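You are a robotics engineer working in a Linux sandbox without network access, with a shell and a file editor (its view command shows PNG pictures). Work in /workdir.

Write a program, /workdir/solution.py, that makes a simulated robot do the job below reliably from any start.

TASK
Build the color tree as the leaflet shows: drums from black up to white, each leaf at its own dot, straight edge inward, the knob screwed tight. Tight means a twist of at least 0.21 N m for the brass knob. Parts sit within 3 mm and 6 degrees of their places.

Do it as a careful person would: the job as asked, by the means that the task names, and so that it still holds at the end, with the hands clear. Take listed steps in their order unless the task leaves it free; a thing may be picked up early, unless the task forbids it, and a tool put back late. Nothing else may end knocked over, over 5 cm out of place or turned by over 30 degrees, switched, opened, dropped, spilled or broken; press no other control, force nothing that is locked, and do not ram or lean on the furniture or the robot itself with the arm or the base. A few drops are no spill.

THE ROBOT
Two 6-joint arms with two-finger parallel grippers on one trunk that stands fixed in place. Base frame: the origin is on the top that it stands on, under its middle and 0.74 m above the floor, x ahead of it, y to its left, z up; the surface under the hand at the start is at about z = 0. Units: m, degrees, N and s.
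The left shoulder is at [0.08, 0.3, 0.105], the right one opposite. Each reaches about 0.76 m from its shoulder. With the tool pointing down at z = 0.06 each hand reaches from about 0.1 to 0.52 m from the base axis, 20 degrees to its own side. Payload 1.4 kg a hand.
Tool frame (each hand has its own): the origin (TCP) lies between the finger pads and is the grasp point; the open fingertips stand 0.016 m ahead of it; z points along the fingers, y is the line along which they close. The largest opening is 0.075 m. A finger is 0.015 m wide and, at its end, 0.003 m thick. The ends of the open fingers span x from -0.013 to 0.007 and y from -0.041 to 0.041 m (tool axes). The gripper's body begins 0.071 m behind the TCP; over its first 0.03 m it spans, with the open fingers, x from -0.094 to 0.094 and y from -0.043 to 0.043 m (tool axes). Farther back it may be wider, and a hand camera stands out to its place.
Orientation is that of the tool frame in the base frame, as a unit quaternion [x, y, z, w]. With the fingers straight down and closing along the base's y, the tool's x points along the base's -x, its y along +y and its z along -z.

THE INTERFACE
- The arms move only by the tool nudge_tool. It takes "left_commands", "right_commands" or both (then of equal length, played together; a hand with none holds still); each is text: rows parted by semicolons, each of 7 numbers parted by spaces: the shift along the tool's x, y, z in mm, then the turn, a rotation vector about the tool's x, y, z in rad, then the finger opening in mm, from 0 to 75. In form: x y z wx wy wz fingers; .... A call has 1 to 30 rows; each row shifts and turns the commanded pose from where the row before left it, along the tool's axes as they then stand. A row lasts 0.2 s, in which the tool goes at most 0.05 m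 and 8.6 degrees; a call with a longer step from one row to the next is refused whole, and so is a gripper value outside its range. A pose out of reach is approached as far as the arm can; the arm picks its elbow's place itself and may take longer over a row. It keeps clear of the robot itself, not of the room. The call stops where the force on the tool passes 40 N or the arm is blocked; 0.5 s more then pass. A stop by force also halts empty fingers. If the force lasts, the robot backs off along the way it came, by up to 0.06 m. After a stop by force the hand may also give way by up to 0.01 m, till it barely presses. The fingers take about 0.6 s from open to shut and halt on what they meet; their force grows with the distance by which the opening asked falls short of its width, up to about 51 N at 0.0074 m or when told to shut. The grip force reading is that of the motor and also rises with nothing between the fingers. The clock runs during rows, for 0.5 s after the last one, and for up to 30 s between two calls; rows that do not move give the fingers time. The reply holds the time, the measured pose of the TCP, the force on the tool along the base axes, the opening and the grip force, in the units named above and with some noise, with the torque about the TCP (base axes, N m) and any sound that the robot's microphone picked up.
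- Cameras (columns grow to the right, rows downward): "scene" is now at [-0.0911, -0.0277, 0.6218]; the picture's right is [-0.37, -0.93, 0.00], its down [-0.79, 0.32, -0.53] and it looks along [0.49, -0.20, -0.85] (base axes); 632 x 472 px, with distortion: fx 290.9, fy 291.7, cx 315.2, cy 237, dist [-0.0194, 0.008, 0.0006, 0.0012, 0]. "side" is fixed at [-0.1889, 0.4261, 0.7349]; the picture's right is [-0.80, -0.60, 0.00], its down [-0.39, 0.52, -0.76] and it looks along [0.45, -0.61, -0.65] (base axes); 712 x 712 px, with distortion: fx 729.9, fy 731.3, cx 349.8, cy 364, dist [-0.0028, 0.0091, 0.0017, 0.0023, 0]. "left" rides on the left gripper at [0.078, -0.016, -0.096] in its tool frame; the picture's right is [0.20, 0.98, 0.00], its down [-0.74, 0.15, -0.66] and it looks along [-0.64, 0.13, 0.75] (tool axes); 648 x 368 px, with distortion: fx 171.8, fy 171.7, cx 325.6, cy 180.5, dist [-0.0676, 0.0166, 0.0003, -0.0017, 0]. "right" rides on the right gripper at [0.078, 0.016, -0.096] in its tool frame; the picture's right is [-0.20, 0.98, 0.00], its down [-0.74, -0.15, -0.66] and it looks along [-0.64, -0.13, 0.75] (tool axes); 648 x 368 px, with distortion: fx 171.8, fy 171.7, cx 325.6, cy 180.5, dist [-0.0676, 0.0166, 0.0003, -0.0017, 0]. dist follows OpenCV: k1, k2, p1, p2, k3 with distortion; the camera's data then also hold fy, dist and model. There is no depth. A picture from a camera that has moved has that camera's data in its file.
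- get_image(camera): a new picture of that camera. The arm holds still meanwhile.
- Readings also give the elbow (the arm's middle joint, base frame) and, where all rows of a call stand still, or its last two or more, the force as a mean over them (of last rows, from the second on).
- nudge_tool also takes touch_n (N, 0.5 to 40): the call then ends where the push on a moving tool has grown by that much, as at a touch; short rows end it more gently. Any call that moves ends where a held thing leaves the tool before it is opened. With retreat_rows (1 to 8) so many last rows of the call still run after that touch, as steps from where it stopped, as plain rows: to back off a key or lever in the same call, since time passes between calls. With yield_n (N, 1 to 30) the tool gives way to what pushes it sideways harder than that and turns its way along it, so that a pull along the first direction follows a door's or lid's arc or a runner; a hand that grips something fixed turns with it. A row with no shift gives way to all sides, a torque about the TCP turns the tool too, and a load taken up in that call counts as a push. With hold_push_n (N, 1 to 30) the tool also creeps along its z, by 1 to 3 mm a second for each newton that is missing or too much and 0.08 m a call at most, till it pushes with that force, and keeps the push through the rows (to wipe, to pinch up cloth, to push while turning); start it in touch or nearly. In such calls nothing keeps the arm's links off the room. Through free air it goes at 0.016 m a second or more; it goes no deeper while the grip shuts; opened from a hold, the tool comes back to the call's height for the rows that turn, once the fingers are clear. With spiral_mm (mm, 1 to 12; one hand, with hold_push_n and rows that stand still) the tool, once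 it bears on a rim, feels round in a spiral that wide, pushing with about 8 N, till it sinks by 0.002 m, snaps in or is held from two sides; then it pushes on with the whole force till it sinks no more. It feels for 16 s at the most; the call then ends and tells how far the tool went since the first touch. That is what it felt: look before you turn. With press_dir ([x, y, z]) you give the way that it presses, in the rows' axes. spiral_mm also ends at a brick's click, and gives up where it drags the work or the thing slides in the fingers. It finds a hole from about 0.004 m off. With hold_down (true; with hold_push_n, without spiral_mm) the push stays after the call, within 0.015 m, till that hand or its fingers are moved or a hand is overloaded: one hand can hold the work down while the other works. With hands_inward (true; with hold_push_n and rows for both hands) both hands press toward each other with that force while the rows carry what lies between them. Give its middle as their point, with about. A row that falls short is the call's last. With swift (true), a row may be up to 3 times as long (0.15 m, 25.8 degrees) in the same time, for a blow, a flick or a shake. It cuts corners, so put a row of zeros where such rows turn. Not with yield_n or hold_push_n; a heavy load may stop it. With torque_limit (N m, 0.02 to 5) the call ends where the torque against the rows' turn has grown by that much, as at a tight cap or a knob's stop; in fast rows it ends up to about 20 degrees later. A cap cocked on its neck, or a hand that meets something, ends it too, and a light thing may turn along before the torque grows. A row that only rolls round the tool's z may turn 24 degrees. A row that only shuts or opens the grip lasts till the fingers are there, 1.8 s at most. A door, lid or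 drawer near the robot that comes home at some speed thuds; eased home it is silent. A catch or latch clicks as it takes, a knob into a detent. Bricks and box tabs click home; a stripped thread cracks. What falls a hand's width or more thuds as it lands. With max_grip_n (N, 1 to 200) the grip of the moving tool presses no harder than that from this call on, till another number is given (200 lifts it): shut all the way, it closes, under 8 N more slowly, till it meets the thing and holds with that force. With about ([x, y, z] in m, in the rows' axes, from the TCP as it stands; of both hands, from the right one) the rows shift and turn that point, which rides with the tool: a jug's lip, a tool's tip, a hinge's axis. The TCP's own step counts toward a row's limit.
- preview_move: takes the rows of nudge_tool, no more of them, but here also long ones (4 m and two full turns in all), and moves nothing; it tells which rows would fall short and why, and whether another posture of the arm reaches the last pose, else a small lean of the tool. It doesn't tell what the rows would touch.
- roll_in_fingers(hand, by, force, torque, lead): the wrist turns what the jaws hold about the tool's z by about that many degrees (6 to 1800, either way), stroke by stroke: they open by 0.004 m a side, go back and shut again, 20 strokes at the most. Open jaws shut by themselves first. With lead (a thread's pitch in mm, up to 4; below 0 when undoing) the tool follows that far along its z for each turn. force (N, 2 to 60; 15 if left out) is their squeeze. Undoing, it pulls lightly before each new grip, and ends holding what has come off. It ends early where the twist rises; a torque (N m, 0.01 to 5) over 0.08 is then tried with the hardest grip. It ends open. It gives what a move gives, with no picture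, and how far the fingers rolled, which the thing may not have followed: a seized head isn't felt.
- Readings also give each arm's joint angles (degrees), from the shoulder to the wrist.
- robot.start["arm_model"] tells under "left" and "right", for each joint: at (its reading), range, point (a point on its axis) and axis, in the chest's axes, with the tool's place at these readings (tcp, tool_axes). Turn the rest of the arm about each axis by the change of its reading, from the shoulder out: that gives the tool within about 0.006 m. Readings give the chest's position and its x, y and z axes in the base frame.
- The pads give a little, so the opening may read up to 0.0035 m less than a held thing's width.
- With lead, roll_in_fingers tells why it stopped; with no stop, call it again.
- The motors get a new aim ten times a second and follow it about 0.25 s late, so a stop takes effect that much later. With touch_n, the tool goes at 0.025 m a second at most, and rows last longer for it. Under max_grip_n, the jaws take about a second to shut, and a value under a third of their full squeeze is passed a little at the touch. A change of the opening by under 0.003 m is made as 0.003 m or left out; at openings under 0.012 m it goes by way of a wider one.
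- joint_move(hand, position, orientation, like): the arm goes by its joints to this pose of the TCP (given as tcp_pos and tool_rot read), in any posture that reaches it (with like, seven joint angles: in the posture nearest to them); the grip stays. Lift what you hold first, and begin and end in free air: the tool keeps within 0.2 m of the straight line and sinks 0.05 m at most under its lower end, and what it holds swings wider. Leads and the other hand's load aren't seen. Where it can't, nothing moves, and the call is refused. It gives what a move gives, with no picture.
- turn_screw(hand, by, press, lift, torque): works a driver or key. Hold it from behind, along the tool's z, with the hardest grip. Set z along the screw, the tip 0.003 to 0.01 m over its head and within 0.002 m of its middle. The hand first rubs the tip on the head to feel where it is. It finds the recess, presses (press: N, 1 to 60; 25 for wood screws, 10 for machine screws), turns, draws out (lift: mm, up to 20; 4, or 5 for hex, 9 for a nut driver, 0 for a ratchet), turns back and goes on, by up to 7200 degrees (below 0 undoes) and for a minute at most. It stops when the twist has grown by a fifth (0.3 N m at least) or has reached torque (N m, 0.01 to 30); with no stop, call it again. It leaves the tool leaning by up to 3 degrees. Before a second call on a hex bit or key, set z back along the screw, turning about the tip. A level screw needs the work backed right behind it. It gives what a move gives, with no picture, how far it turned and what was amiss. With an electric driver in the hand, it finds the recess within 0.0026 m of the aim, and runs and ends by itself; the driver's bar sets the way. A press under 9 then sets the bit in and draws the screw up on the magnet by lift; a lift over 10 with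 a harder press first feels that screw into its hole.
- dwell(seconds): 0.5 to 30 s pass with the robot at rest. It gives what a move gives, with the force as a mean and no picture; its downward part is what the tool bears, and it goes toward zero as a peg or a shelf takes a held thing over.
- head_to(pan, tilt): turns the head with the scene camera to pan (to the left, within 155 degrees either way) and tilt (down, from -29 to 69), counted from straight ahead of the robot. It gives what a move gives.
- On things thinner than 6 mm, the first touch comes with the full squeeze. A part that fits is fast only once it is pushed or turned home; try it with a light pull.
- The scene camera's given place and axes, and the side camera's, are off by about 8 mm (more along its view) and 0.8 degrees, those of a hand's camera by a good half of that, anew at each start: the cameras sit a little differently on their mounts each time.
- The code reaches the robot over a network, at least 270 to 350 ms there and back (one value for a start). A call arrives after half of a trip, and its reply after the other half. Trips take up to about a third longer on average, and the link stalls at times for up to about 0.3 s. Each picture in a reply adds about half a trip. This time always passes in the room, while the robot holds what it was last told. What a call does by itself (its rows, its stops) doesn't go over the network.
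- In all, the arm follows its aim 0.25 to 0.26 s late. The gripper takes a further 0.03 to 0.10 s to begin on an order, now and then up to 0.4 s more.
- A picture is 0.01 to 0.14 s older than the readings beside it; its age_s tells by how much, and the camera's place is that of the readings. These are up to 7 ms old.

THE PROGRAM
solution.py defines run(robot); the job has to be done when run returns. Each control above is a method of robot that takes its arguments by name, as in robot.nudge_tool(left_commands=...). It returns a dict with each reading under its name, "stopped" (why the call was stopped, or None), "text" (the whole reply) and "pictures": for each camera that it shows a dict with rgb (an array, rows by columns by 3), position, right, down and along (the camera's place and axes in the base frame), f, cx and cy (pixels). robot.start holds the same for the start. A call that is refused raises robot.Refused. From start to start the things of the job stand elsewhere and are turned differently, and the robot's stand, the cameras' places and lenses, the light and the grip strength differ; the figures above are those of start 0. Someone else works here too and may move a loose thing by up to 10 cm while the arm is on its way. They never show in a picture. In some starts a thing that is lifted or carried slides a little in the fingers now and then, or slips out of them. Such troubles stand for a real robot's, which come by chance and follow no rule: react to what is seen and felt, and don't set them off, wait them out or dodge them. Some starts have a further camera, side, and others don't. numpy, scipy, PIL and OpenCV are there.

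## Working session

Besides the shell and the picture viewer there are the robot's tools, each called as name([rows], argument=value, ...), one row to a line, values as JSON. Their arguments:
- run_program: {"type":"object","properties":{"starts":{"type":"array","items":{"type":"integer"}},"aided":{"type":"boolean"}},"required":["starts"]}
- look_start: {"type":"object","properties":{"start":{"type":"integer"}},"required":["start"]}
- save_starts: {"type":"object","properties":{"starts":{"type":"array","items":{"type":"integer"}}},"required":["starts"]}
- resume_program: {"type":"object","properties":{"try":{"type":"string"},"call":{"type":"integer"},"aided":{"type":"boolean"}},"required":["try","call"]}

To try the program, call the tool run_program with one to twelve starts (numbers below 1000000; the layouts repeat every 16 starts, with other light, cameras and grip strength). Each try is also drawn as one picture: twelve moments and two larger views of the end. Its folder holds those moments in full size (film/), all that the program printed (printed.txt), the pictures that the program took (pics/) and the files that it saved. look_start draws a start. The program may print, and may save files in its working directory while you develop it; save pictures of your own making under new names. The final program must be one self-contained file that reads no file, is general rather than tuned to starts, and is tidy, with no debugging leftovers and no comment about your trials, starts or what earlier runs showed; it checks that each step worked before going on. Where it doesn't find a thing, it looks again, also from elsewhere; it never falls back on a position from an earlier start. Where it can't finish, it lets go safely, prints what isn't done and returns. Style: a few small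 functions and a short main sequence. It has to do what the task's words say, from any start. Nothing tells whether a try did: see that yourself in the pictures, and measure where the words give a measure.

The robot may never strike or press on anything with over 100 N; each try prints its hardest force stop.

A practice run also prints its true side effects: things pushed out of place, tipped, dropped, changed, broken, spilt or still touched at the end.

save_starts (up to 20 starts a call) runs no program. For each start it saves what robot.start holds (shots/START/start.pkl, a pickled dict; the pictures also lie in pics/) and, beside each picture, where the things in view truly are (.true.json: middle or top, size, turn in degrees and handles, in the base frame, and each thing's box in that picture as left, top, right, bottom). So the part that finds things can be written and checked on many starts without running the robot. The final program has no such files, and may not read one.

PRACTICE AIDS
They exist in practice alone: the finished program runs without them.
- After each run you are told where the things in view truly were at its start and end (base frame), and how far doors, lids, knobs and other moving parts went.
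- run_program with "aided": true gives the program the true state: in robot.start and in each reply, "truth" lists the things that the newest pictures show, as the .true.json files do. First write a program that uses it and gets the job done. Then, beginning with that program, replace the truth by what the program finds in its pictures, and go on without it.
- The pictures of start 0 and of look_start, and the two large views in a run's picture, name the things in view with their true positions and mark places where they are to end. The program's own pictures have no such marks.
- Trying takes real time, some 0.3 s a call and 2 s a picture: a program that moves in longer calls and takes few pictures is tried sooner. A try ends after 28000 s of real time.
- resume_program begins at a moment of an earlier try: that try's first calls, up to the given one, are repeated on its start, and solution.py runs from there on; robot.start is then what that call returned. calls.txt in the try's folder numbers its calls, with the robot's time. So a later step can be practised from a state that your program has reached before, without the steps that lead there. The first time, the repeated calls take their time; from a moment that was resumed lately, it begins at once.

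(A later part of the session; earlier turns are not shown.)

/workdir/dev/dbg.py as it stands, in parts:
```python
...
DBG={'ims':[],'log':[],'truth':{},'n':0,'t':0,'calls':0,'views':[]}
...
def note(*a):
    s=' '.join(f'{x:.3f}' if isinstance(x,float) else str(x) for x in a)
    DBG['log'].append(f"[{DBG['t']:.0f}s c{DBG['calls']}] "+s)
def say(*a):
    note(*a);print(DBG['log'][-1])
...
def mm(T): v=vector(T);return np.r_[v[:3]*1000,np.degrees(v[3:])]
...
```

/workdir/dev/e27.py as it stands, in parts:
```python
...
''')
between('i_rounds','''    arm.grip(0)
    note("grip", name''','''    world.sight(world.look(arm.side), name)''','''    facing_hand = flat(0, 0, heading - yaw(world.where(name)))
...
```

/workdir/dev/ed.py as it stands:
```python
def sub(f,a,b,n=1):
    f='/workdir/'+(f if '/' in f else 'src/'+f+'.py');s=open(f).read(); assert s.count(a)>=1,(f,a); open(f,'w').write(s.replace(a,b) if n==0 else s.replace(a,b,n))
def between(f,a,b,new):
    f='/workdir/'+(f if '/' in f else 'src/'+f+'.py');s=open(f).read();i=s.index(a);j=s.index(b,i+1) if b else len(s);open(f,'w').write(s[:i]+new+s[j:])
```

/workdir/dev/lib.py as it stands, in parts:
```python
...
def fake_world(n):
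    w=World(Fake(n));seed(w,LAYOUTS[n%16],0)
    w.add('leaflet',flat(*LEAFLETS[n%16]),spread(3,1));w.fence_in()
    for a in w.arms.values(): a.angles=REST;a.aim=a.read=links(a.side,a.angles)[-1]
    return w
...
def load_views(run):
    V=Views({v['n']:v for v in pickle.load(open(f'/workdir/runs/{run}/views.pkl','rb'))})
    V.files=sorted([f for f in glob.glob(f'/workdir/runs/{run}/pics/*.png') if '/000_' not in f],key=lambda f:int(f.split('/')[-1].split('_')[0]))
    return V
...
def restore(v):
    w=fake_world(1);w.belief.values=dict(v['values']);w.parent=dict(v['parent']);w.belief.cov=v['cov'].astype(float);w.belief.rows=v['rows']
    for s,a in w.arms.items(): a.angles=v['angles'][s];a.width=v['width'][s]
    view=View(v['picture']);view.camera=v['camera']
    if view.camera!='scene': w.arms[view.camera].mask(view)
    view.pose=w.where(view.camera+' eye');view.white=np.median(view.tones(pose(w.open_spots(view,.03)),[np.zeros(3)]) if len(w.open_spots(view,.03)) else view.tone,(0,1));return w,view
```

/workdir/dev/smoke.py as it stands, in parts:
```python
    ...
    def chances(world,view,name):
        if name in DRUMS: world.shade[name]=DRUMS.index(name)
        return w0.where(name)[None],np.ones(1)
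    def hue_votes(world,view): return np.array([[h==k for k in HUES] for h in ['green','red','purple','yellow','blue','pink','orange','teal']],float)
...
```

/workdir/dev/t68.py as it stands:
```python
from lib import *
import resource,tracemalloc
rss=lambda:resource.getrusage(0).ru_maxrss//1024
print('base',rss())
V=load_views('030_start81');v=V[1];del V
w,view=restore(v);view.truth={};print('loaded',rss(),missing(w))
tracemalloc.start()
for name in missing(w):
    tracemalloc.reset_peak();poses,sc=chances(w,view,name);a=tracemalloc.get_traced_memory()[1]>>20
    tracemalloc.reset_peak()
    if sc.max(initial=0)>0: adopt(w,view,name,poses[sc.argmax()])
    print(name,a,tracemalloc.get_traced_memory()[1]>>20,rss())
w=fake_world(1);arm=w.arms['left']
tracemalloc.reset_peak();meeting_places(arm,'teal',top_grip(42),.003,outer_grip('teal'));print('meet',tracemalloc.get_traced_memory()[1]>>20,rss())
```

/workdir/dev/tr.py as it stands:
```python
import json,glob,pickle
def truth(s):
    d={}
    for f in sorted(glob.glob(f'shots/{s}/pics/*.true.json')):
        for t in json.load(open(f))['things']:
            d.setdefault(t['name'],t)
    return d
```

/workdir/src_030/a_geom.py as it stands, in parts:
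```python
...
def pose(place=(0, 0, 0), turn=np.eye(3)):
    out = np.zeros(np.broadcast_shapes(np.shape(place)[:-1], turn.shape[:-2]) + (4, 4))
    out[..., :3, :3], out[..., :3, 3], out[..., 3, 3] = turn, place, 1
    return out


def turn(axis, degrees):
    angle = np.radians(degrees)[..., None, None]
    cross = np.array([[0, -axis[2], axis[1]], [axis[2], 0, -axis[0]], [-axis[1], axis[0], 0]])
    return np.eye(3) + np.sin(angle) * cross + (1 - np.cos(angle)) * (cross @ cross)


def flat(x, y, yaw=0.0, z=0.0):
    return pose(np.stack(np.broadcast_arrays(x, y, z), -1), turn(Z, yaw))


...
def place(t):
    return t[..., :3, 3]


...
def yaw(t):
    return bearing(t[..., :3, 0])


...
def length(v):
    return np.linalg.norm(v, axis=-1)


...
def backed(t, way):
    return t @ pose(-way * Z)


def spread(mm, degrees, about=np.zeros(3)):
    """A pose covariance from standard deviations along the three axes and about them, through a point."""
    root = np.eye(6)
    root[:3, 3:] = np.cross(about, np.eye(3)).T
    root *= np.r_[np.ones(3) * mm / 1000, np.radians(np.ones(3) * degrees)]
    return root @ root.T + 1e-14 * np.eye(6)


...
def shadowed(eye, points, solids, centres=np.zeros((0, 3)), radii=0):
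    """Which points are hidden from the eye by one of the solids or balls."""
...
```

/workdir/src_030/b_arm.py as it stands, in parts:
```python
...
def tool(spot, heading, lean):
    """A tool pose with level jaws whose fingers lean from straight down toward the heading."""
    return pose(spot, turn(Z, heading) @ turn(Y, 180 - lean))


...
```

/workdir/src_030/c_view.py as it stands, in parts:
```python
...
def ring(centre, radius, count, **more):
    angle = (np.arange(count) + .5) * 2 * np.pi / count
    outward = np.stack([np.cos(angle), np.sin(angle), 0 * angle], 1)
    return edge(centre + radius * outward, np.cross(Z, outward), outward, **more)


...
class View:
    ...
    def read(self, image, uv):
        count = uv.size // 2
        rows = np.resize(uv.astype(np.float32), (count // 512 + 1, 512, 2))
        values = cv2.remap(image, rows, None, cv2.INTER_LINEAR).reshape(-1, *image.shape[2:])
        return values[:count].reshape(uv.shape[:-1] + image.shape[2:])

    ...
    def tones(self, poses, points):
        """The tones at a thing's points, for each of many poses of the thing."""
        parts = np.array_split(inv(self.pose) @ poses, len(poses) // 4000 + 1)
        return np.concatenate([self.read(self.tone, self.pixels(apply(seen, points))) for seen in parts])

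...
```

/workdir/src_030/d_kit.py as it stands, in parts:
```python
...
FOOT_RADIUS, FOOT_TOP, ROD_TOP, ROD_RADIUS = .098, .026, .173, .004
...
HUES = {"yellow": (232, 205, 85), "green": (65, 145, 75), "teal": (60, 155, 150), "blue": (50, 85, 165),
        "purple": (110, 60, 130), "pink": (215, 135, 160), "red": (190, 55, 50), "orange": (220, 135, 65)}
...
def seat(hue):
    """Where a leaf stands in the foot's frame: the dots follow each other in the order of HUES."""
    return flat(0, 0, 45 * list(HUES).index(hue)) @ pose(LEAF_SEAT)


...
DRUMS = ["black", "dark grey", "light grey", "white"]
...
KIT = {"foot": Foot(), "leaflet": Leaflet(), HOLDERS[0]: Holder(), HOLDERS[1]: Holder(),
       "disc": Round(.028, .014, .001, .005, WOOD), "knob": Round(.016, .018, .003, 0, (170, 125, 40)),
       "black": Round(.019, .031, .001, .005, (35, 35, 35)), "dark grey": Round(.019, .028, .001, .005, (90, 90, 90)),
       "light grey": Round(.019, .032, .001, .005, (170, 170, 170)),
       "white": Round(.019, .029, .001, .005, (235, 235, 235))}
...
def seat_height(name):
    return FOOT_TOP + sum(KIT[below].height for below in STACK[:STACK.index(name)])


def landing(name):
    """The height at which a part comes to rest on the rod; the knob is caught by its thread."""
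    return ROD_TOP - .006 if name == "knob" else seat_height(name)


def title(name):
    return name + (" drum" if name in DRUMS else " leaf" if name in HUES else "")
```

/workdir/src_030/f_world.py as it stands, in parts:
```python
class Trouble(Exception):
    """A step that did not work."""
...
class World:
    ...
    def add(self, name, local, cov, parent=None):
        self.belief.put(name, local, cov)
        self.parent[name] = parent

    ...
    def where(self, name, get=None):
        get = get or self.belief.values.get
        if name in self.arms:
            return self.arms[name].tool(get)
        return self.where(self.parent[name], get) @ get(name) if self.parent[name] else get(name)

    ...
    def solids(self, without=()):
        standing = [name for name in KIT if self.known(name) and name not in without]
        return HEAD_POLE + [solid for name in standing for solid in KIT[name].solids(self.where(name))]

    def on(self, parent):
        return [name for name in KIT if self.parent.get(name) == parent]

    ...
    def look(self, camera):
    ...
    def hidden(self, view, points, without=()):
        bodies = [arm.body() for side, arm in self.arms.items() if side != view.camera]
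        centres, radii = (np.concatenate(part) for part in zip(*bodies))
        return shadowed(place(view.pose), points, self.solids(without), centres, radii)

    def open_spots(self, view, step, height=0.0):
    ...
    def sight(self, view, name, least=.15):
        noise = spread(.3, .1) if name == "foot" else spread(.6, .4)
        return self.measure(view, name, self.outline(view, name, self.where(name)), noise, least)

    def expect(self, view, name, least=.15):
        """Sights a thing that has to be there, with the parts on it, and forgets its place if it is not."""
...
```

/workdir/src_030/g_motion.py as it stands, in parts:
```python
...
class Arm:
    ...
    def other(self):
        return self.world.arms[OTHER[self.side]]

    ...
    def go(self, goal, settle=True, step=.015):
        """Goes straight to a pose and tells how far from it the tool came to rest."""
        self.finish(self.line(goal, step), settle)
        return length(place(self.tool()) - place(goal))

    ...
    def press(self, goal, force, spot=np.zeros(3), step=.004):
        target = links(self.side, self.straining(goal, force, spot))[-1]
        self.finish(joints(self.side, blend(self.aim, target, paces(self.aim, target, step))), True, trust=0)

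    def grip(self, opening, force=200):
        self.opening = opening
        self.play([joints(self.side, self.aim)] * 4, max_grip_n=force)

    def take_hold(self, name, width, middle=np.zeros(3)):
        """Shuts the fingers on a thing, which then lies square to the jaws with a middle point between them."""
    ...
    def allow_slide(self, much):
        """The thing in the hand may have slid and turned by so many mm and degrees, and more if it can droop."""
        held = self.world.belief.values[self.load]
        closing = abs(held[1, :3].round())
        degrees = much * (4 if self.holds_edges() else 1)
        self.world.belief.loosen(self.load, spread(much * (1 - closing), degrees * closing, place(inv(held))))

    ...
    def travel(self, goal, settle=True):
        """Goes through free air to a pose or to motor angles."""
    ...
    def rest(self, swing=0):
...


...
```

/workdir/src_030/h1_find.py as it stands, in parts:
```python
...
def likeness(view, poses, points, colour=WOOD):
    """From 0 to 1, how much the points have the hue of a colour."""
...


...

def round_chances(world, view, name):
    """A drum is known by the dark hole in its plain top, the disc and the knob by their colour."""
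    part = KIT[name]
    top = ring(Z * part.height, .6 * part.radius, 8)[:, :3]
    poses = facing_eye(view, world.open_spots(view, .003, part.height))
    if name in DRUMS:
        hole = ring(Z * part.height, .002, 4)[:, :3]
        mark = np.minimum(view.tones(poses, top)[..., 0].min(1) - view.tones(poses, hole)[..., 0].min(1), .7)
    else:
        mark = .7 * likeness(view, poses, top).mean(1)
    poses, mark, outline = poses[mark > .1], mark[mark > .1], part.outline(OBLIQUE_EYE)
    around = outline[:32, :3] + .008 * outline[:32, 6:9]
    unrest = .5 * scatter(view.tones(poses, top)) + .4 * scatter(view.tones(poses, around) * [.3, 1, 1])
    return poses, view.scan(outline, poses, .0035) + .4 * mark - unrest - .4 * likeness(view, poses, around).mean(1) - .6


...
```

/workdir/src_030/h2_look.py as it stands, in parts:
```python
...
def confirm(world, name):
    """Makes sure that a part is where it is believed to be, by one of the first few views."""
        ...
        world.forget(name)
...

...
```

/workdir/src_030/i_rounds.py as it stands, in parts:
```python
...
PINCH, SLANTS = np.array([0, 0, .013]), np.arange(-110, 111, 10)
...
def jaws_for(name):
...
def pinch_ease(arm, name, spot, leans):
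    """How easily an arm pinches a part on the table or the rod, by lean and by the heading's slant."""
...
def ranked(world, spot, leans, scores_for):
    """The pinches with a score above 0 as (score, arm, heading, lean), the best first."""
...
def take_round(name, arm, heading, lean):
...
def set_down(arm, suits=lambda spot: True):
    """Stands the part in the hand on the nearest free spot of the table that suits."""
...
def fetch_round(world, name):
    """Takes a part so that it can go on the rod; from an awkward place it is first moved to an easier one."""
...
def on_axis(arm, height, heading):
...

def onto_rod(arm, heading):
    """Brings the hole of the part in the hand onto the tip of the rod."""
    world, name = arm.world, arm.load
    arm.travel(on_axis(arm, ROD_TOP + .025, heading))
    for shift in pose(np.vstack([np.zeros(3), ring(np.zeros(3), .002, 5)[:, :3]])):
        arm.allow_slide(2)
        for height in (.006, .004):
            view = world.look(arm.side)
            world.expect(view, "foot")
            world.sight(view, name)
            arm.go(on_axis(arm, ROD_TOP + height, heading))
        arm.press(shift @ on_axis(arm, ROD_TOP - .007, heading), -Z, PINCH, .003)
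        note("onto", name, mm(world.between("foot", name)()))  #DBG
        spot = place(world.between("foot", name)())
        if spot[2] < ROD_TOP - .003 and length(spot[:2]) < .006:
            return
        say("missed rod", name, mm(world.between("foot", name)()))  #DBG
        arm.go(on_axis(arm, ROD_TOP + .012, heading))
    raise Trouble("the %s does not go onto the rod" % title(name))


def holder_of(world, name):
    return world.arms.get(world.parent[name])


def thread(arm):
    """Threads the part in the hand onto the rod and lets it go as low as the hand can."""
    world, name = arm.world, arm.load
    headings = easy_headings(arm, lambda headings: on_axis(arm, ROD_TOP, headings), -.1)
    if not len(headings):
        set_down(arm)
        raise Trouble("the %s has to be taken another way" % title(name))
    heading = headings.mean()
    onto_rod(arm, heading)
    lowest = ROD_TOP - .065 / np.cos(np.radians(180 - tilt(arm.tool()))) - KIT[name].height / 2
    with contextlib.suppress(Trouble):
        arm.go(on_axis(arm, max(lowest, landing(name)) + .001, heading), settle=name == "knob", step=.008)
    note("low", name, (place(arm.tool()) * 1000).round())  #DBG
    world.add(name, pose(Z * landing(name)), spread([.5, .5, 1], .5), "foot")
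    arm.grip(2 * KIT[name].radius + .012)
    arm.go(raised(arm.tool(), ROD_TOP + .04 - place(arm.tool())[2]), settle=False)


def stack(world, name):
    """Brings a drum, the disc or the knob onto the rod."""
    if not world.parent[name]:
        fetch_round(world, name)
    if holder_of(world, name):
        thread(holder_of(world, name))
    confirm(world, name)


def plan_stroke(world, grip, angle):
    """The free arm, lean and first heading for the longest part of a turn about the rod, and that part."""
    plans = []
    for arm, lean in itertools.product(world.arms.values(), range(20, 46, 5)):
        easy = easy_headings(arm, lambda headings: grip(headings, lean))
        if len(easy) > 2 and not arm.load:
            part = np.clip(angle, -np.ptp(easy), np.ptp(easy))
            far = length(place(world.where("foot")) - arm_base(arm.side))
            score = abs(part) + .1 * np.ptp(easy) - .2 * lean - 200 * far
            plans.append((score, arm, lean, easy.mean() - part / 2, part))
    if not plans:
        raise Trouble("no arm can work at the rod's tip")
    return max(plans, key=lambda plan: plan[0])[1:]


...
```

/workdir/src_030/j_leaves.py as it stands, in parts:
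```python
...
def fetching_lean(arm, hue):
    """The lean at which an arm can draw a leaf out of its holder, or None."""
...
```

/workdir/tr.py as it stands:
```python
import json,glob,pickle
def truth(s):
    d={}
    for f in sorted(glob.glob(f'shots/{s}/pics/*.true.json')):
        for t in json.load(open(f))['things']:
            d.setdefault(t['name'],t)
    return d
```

View /workdir/v/a.png

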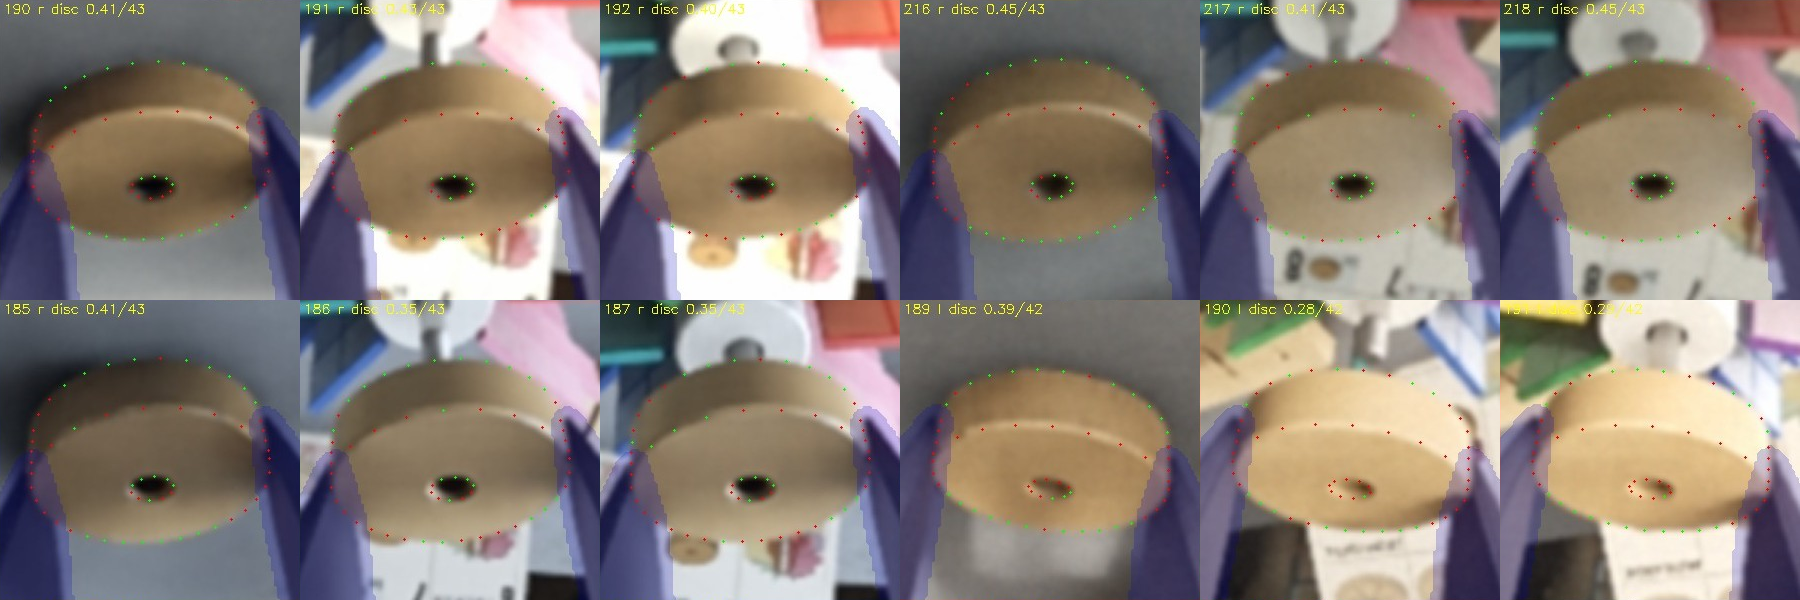

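```bash
cd /workdir/dev && python3 - <<'EOF'
from ed import *
# memory
sub('f_world','''        return shadowed(place(view.pose), points, self.solids(without), centres, radii)
''','''        solids, parts = self.solids(without), np.array_split(points, len(points) // 4000 + 1)
        return np.concatenate([shadowed(place(view.pose), part, solids, centres, radii) for part in parts])
''')
# bore
sub('h1_find','''def round_chances(world, view, name):''','''def hole_mark(view, poses, part):
    """How much darker the middle of a part's top is than the rest of it."""
    top, middle = (view.tones(poses, ring(Z * part.height, radius, 8)[:, :3]) for radius in (.6 * part.radius, .002))
    return top[..., 0].min(1) - middle[..., 0].min(1)


def round_chances(world, view, name):''')
between('h1_find','''    if name in DRUMS:
        hole = ring''','''    poses, mark, outline''','''    mark = hole_mark(view, poses, part).clip(None, .7) if name in DRUMS else .7 * likeness(view, poses, top).mean(1)
''')
between('i_rounds','def onto_rod(arm, heading):','def holder_of','''def onto_rod(arm, heading):
    """Feels for the rod's tip with the hole of the part in the hand, in widening rings; tells whether it went on."""
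    world, name = arm.world, arm.load
    rings = [ring(np.zeros(3), radius, count)[:, :3] for radius, count in ((0, 1), (.0027, 5), (.005, 9))]
    arm.travel(on_axis(arm, ROD_TOP + .025, heading))
    for shift in pose(np.vstack(rings)):
        arm.allow_slide(2)
        for height in (.006, .004):
            view = world.look(arm.side)
            world.expect(view, "foot")
            world.sight(view, name)
            arm.go(shift @ on_axis(arm, ROD_TOP + height, heading))
        arm.press(shift @ on_axis(arm, ROD_TOP - .007, heading), -Z, PINCH, .003)
        note("onto", name, mm(world.between("foot", name)()))  #DBG
        spot = place(world.between("foot", name)())
        if spot[2] < ROD_TOP - .003 and length(spot[:2]) < .007:
            return True
        say("missed rod", name, mm(world.between("foot", name)())[:3])  #DBG
        arm.go(on_axis(arm, ROD_TOP + .012, heading))
    return False


''')
sub('i_rounds','''    if not len(headings):
        set_down(arm)
        raise Trouble("the %s has to be taken another way" % title(name))
    heading = headings.mean()
    onto_rod(arm, heading)
''','''    if not len(headings) or not onto_rod(arm, headings.mean()):
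        set_down(arm)
        raise Trouble("the %s does not go onto the rod" % title(name))
''')
sub('i_rounds','max(lowest, landing(name)) + .001, heading)','max(lowest, landing(name)) + .001, headings.mean())')
between('i_rounds','def stack(world, name):','def plan_stroke','''def tipping_pinches(world, spot):
    """The pinches for the knob at a spot from which the hand can swing through a quarter turn."""
    ease = lambda arm: pinch_ease(arm, "knob", spot + .005 * Z, np.arange(-45, 46, 15)).min(0)
    return ranked(world, spot, [45], ease)


def turn_over(arm):
    """Tips the knob in the hand onto its rim and, with a new grip, onto its other face."""
    world, knob = arm.world, KIT["knob"]
    set_down(arm, lambda spot: any(plan[0] > .2 for plan in tipping_pinches(world, spot)))
    spot = place(world.where("knob"))
    _, arm, heading, _ = tipping_pinches(world, spot)[0]
    say("turn over", arm.side, spot * 1000, heading)  #DBG
    arm.other.rest()
    arm.opening = jaws_for("knob")
    take_round("knob", arm, heading, 45)
    over_spot = lambda height, lean: tool(spot + height * Z, heading, lean) @ pose(-PINCH)
    for height, lean in ((knob.radius, -45), (knob.height / 2 + .002, -40)):
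        if not arm.load:
            arm.go(over_spot(knob.radius, 45))
            arm.take_hold("knob", 2 * knob.radius)
        for goal in over_spot(.03, 45), over_spot(.03, lean), over_spot(height, lean):
            arm.go(goal)
        world.add("knob", flat(*spot[:2], heading), spread([4, 4, .2], 0))
        arm.grip(2 * knob.radius + .01)
        world.look(arm.side)  #DBG
    arm.go(backed(arm.tool(), .06), settle=False)


def stack(world, name):
    """Brings a drum, the disc or the knob onto the rod; a knob that has fallen may lie with its bore up."""
    if not world.parent[name]:
        fetch_round(world, name)
    arm = holder_of(world, name)
    if arm and name == "knob" and hole_mark(world.look(arm.side), world.where(name)[None], KIT[name]) > .4:
        turn_over(arm)
        raise Trouble("the knob was upside down")
    if arm:
        thread(arm)
    confirm(world, name)


''')
EOF
cd ..; python3 dev/t68.py | tail -11; cat > dev/t70.py <<'EOF'
from lib import *
for run in sorted(glob.glob('runs/030_start*')+glob.glob('runs/026_start*')):
    try: V=load_views(run[5:])
    except Exception: continue
    out=[]
    for n,v in list(V.items()):
        if v['parent'].get('knob')==v['camera'] and len(out)<7:
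            w,view=restore(V[n]);out.append((round(float(hole_mark(view,w.where('knob')[None],KIT['knob'])[0]),2),'UP'*(v['truth'].get('brass knob',[0]*5)[4]>90)))
    print(run[5:],*[f'{a}{b}' for a,b in out])
w=fake_world(4)
for n in DRUMS+['disc']: w.add(n,pose(Z*seat_height(n)),spread(1,1),'foot')
for h in HUES: w.add(h,seat(h),spread(1,1),'foot')
for x in np.arange(.38,.1,-.04): print(round(x,2),*[f'{max([p[0] for p in tipping_pinches(w,np.array([x,y,0]))],default=0):.1f}' for y in np.arange(.4,-.45,-.05)])
EOF
python3 dev/t70.py
```

```text
foot 100 12 236
leaflet 117 16 254
first holder 78 14 254
second holder 58 12 254
disc 61 12 254
knob 60 12 254
black 37 10 254
dark grey 35 10 254
light grey 35 10 254
white 34 10 254
meet 104 254
026_start80 -0.0 -0.02 -0.04
026_start81
026_start82 -0.01 -0.09 -0.1 -0.08 -0.1
026_start85
026_start86 -0.04 -0.03 -0.27 -0.27
026_start88 -0.04 -0.1 -0.1
026_start90
026_start92 -0.05 -0.12 -0.12
026_start93 -0.04 -0.04 -0.05
026_start94 -0.03 -0.05 -0.04
026_start95
030_start100 -0.03 0.74UP 1.87UP 1.84UP 1.9UP 1.82UP 1.81UP
030_start102 -0.02 -0.04 -0.17 -0.13
030_start103 -0.04 -0.05 -0.06
030_start104 -0.03 -0.25 -0.24
030_start107 -0.02 -0.27 -0.27
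030_start81 -0.03 -0.09 -0.08
030_start85 -0.05 -0.04 -0.05 -0.06
030_start90 -0.03 -0.22 -0.24
030_start95 -0.05 -0.09 -0.08
030_start96 -0.05 -0.05 -0.04
030_start99 -0.03 -0.02 -0.2 -0.2 -0.2 -0.2
0.38 0.0 0.0 0.0 0.0 0.0 0.0 0.0 0.0 0.0 0.0 0.0 0.0 0.0 0.0 0.0 0.0 0.0
0.34 0.0 0.0 0.0 0.0 0.0 0.0 0.0 0.0 0.0 0.0 0.0 0.0 0.0 0.0 0.0 0.0 0.0
0.3 0.0 0.0 0.0 0.0 0.0 0.0 0.0 0.0 0.0 0.0 0.0 0.0 0.0 0.0 0.0 0.0 0.0
0.26 0.0 0.0 0.0 0.0 0.0 0.0 0.0 0.0 0.0 0.0 0.0 0.0 0.0 0.0 0.0 0.0 0.0
0.22 0.0 0.0 0.0 0.0 0.0 0.0 0.0 0.0 0.0 0.0 0.0 0.0 0.0 0.0 0.0 0.0 0.0
0.18 0.0 0.0 0.0 0.0 0.0 0.0 0.0 0.0 0.0 0.0 0.0 0.0 0.0 0.0 0.0 0.0 0.0
0.14 0.0 0.0 0.0 0.0 0.0 0.0 0.0 0.0 0.0 0.0 0.0 0.0 0.0 0.0 0.0 0.0 0.0
0.1 0.0 0.0 0.0 0.0 0.0 0.0 0.0 0.0 0.0 0.0 0.0 0.0 0.0 0.0 0.0 0.0 0.0
```

```bash
cd /workdir; cat > dev/t71.py <<'EOF'
import sys;sys.argv=['x']
exec(open('/workdir/dev/smoke.py').read().split("for n in map(int")[0])
for n,to in ((0,(.34,-.13)),(7,(.31,-.10)),(13,(.28,-.06))):
    w=fake_world(n);w.belief.values['foot']=flat(*to,0);print(n,'yellow at',place(w.where('yellow')).round(2),yaw(w.where('yellow')).round())
    for d in DRUMS: w.add(d,pose(Z*seat_height(d)),spread(1,1),'foot')
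    print(' no leaves',[fetching_lean(a,'yellow') for a in w.arms.values()])
    for h in ('blue','teal','green','purple'): w.add(h,seat(h),spread(1,1),'foot')
    for ang in range(0,360,45):
        w.belief.values['foot']=flat(*to,ang);print('  ',ang,[fetching_lean(a,'yellow') for a in w.arms.values()],end='')
    print()
EOF
python3 dev/t71.py
```

```text
0 yellow at [ 0.44 -0.02  0.01] 24.0
 no leaves [50, 42]
   0 [None, None]   45 [None, None]   90 [None, 42]   135 [50, 42]   180 [50, 42]   225 [50, 42]   270 [None, None]   315 [None, None]
7 yellow at [0.41 0.01 0.01] 16.0
 no leaves [42, 42]
   0 [None, None]   45 [None, None]   90 [42, 42]   135 [42, 42]   180 [42, 42]   225 [42, 42]   270 [None, None]   315 [None, None]
13 yellow at [ 0.42 -0.02  0.01] 4.0
 no leaves [35, 42]
   0 [None, None]   45 [35, 42]   90 [35, 42]   135 [35, 42]   180 [None, 42]   225 [None, None]   270 [None, None]   315 [None, None]
```

```bash
cd /workdir && ls && wc -l src/* && cat mk.sh
```

```text
__pycache__
dev
mk.sh
pics
runs
shots
solution.py
src
src_019
src_023
src_025
src_026
src_030
start0
tr.py
v
  133 src/a_geom.py
   93 src/b_arm.py
  183 src/c_view.py
  181 src/d_kit.py
   57 src/e_belief.py
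  139 src/f_world.py
  272 src/g_motion.py
  164 src/h1_find.py
  104 src/h2_look.py
  299 src/i_rounds.py
  321 src/j_leaves.py
  102 src/z_main.py
 2048 total
#!/bin/bash
# ./mk.sh dev/xxx.py : debug build with an experiment main (dev/full.py = whole job)
cat src/[a-z]*_*.py dev/layouts.py dev/dbg.py "$@" > solution.py; python3 -m py_compile solution.py
```

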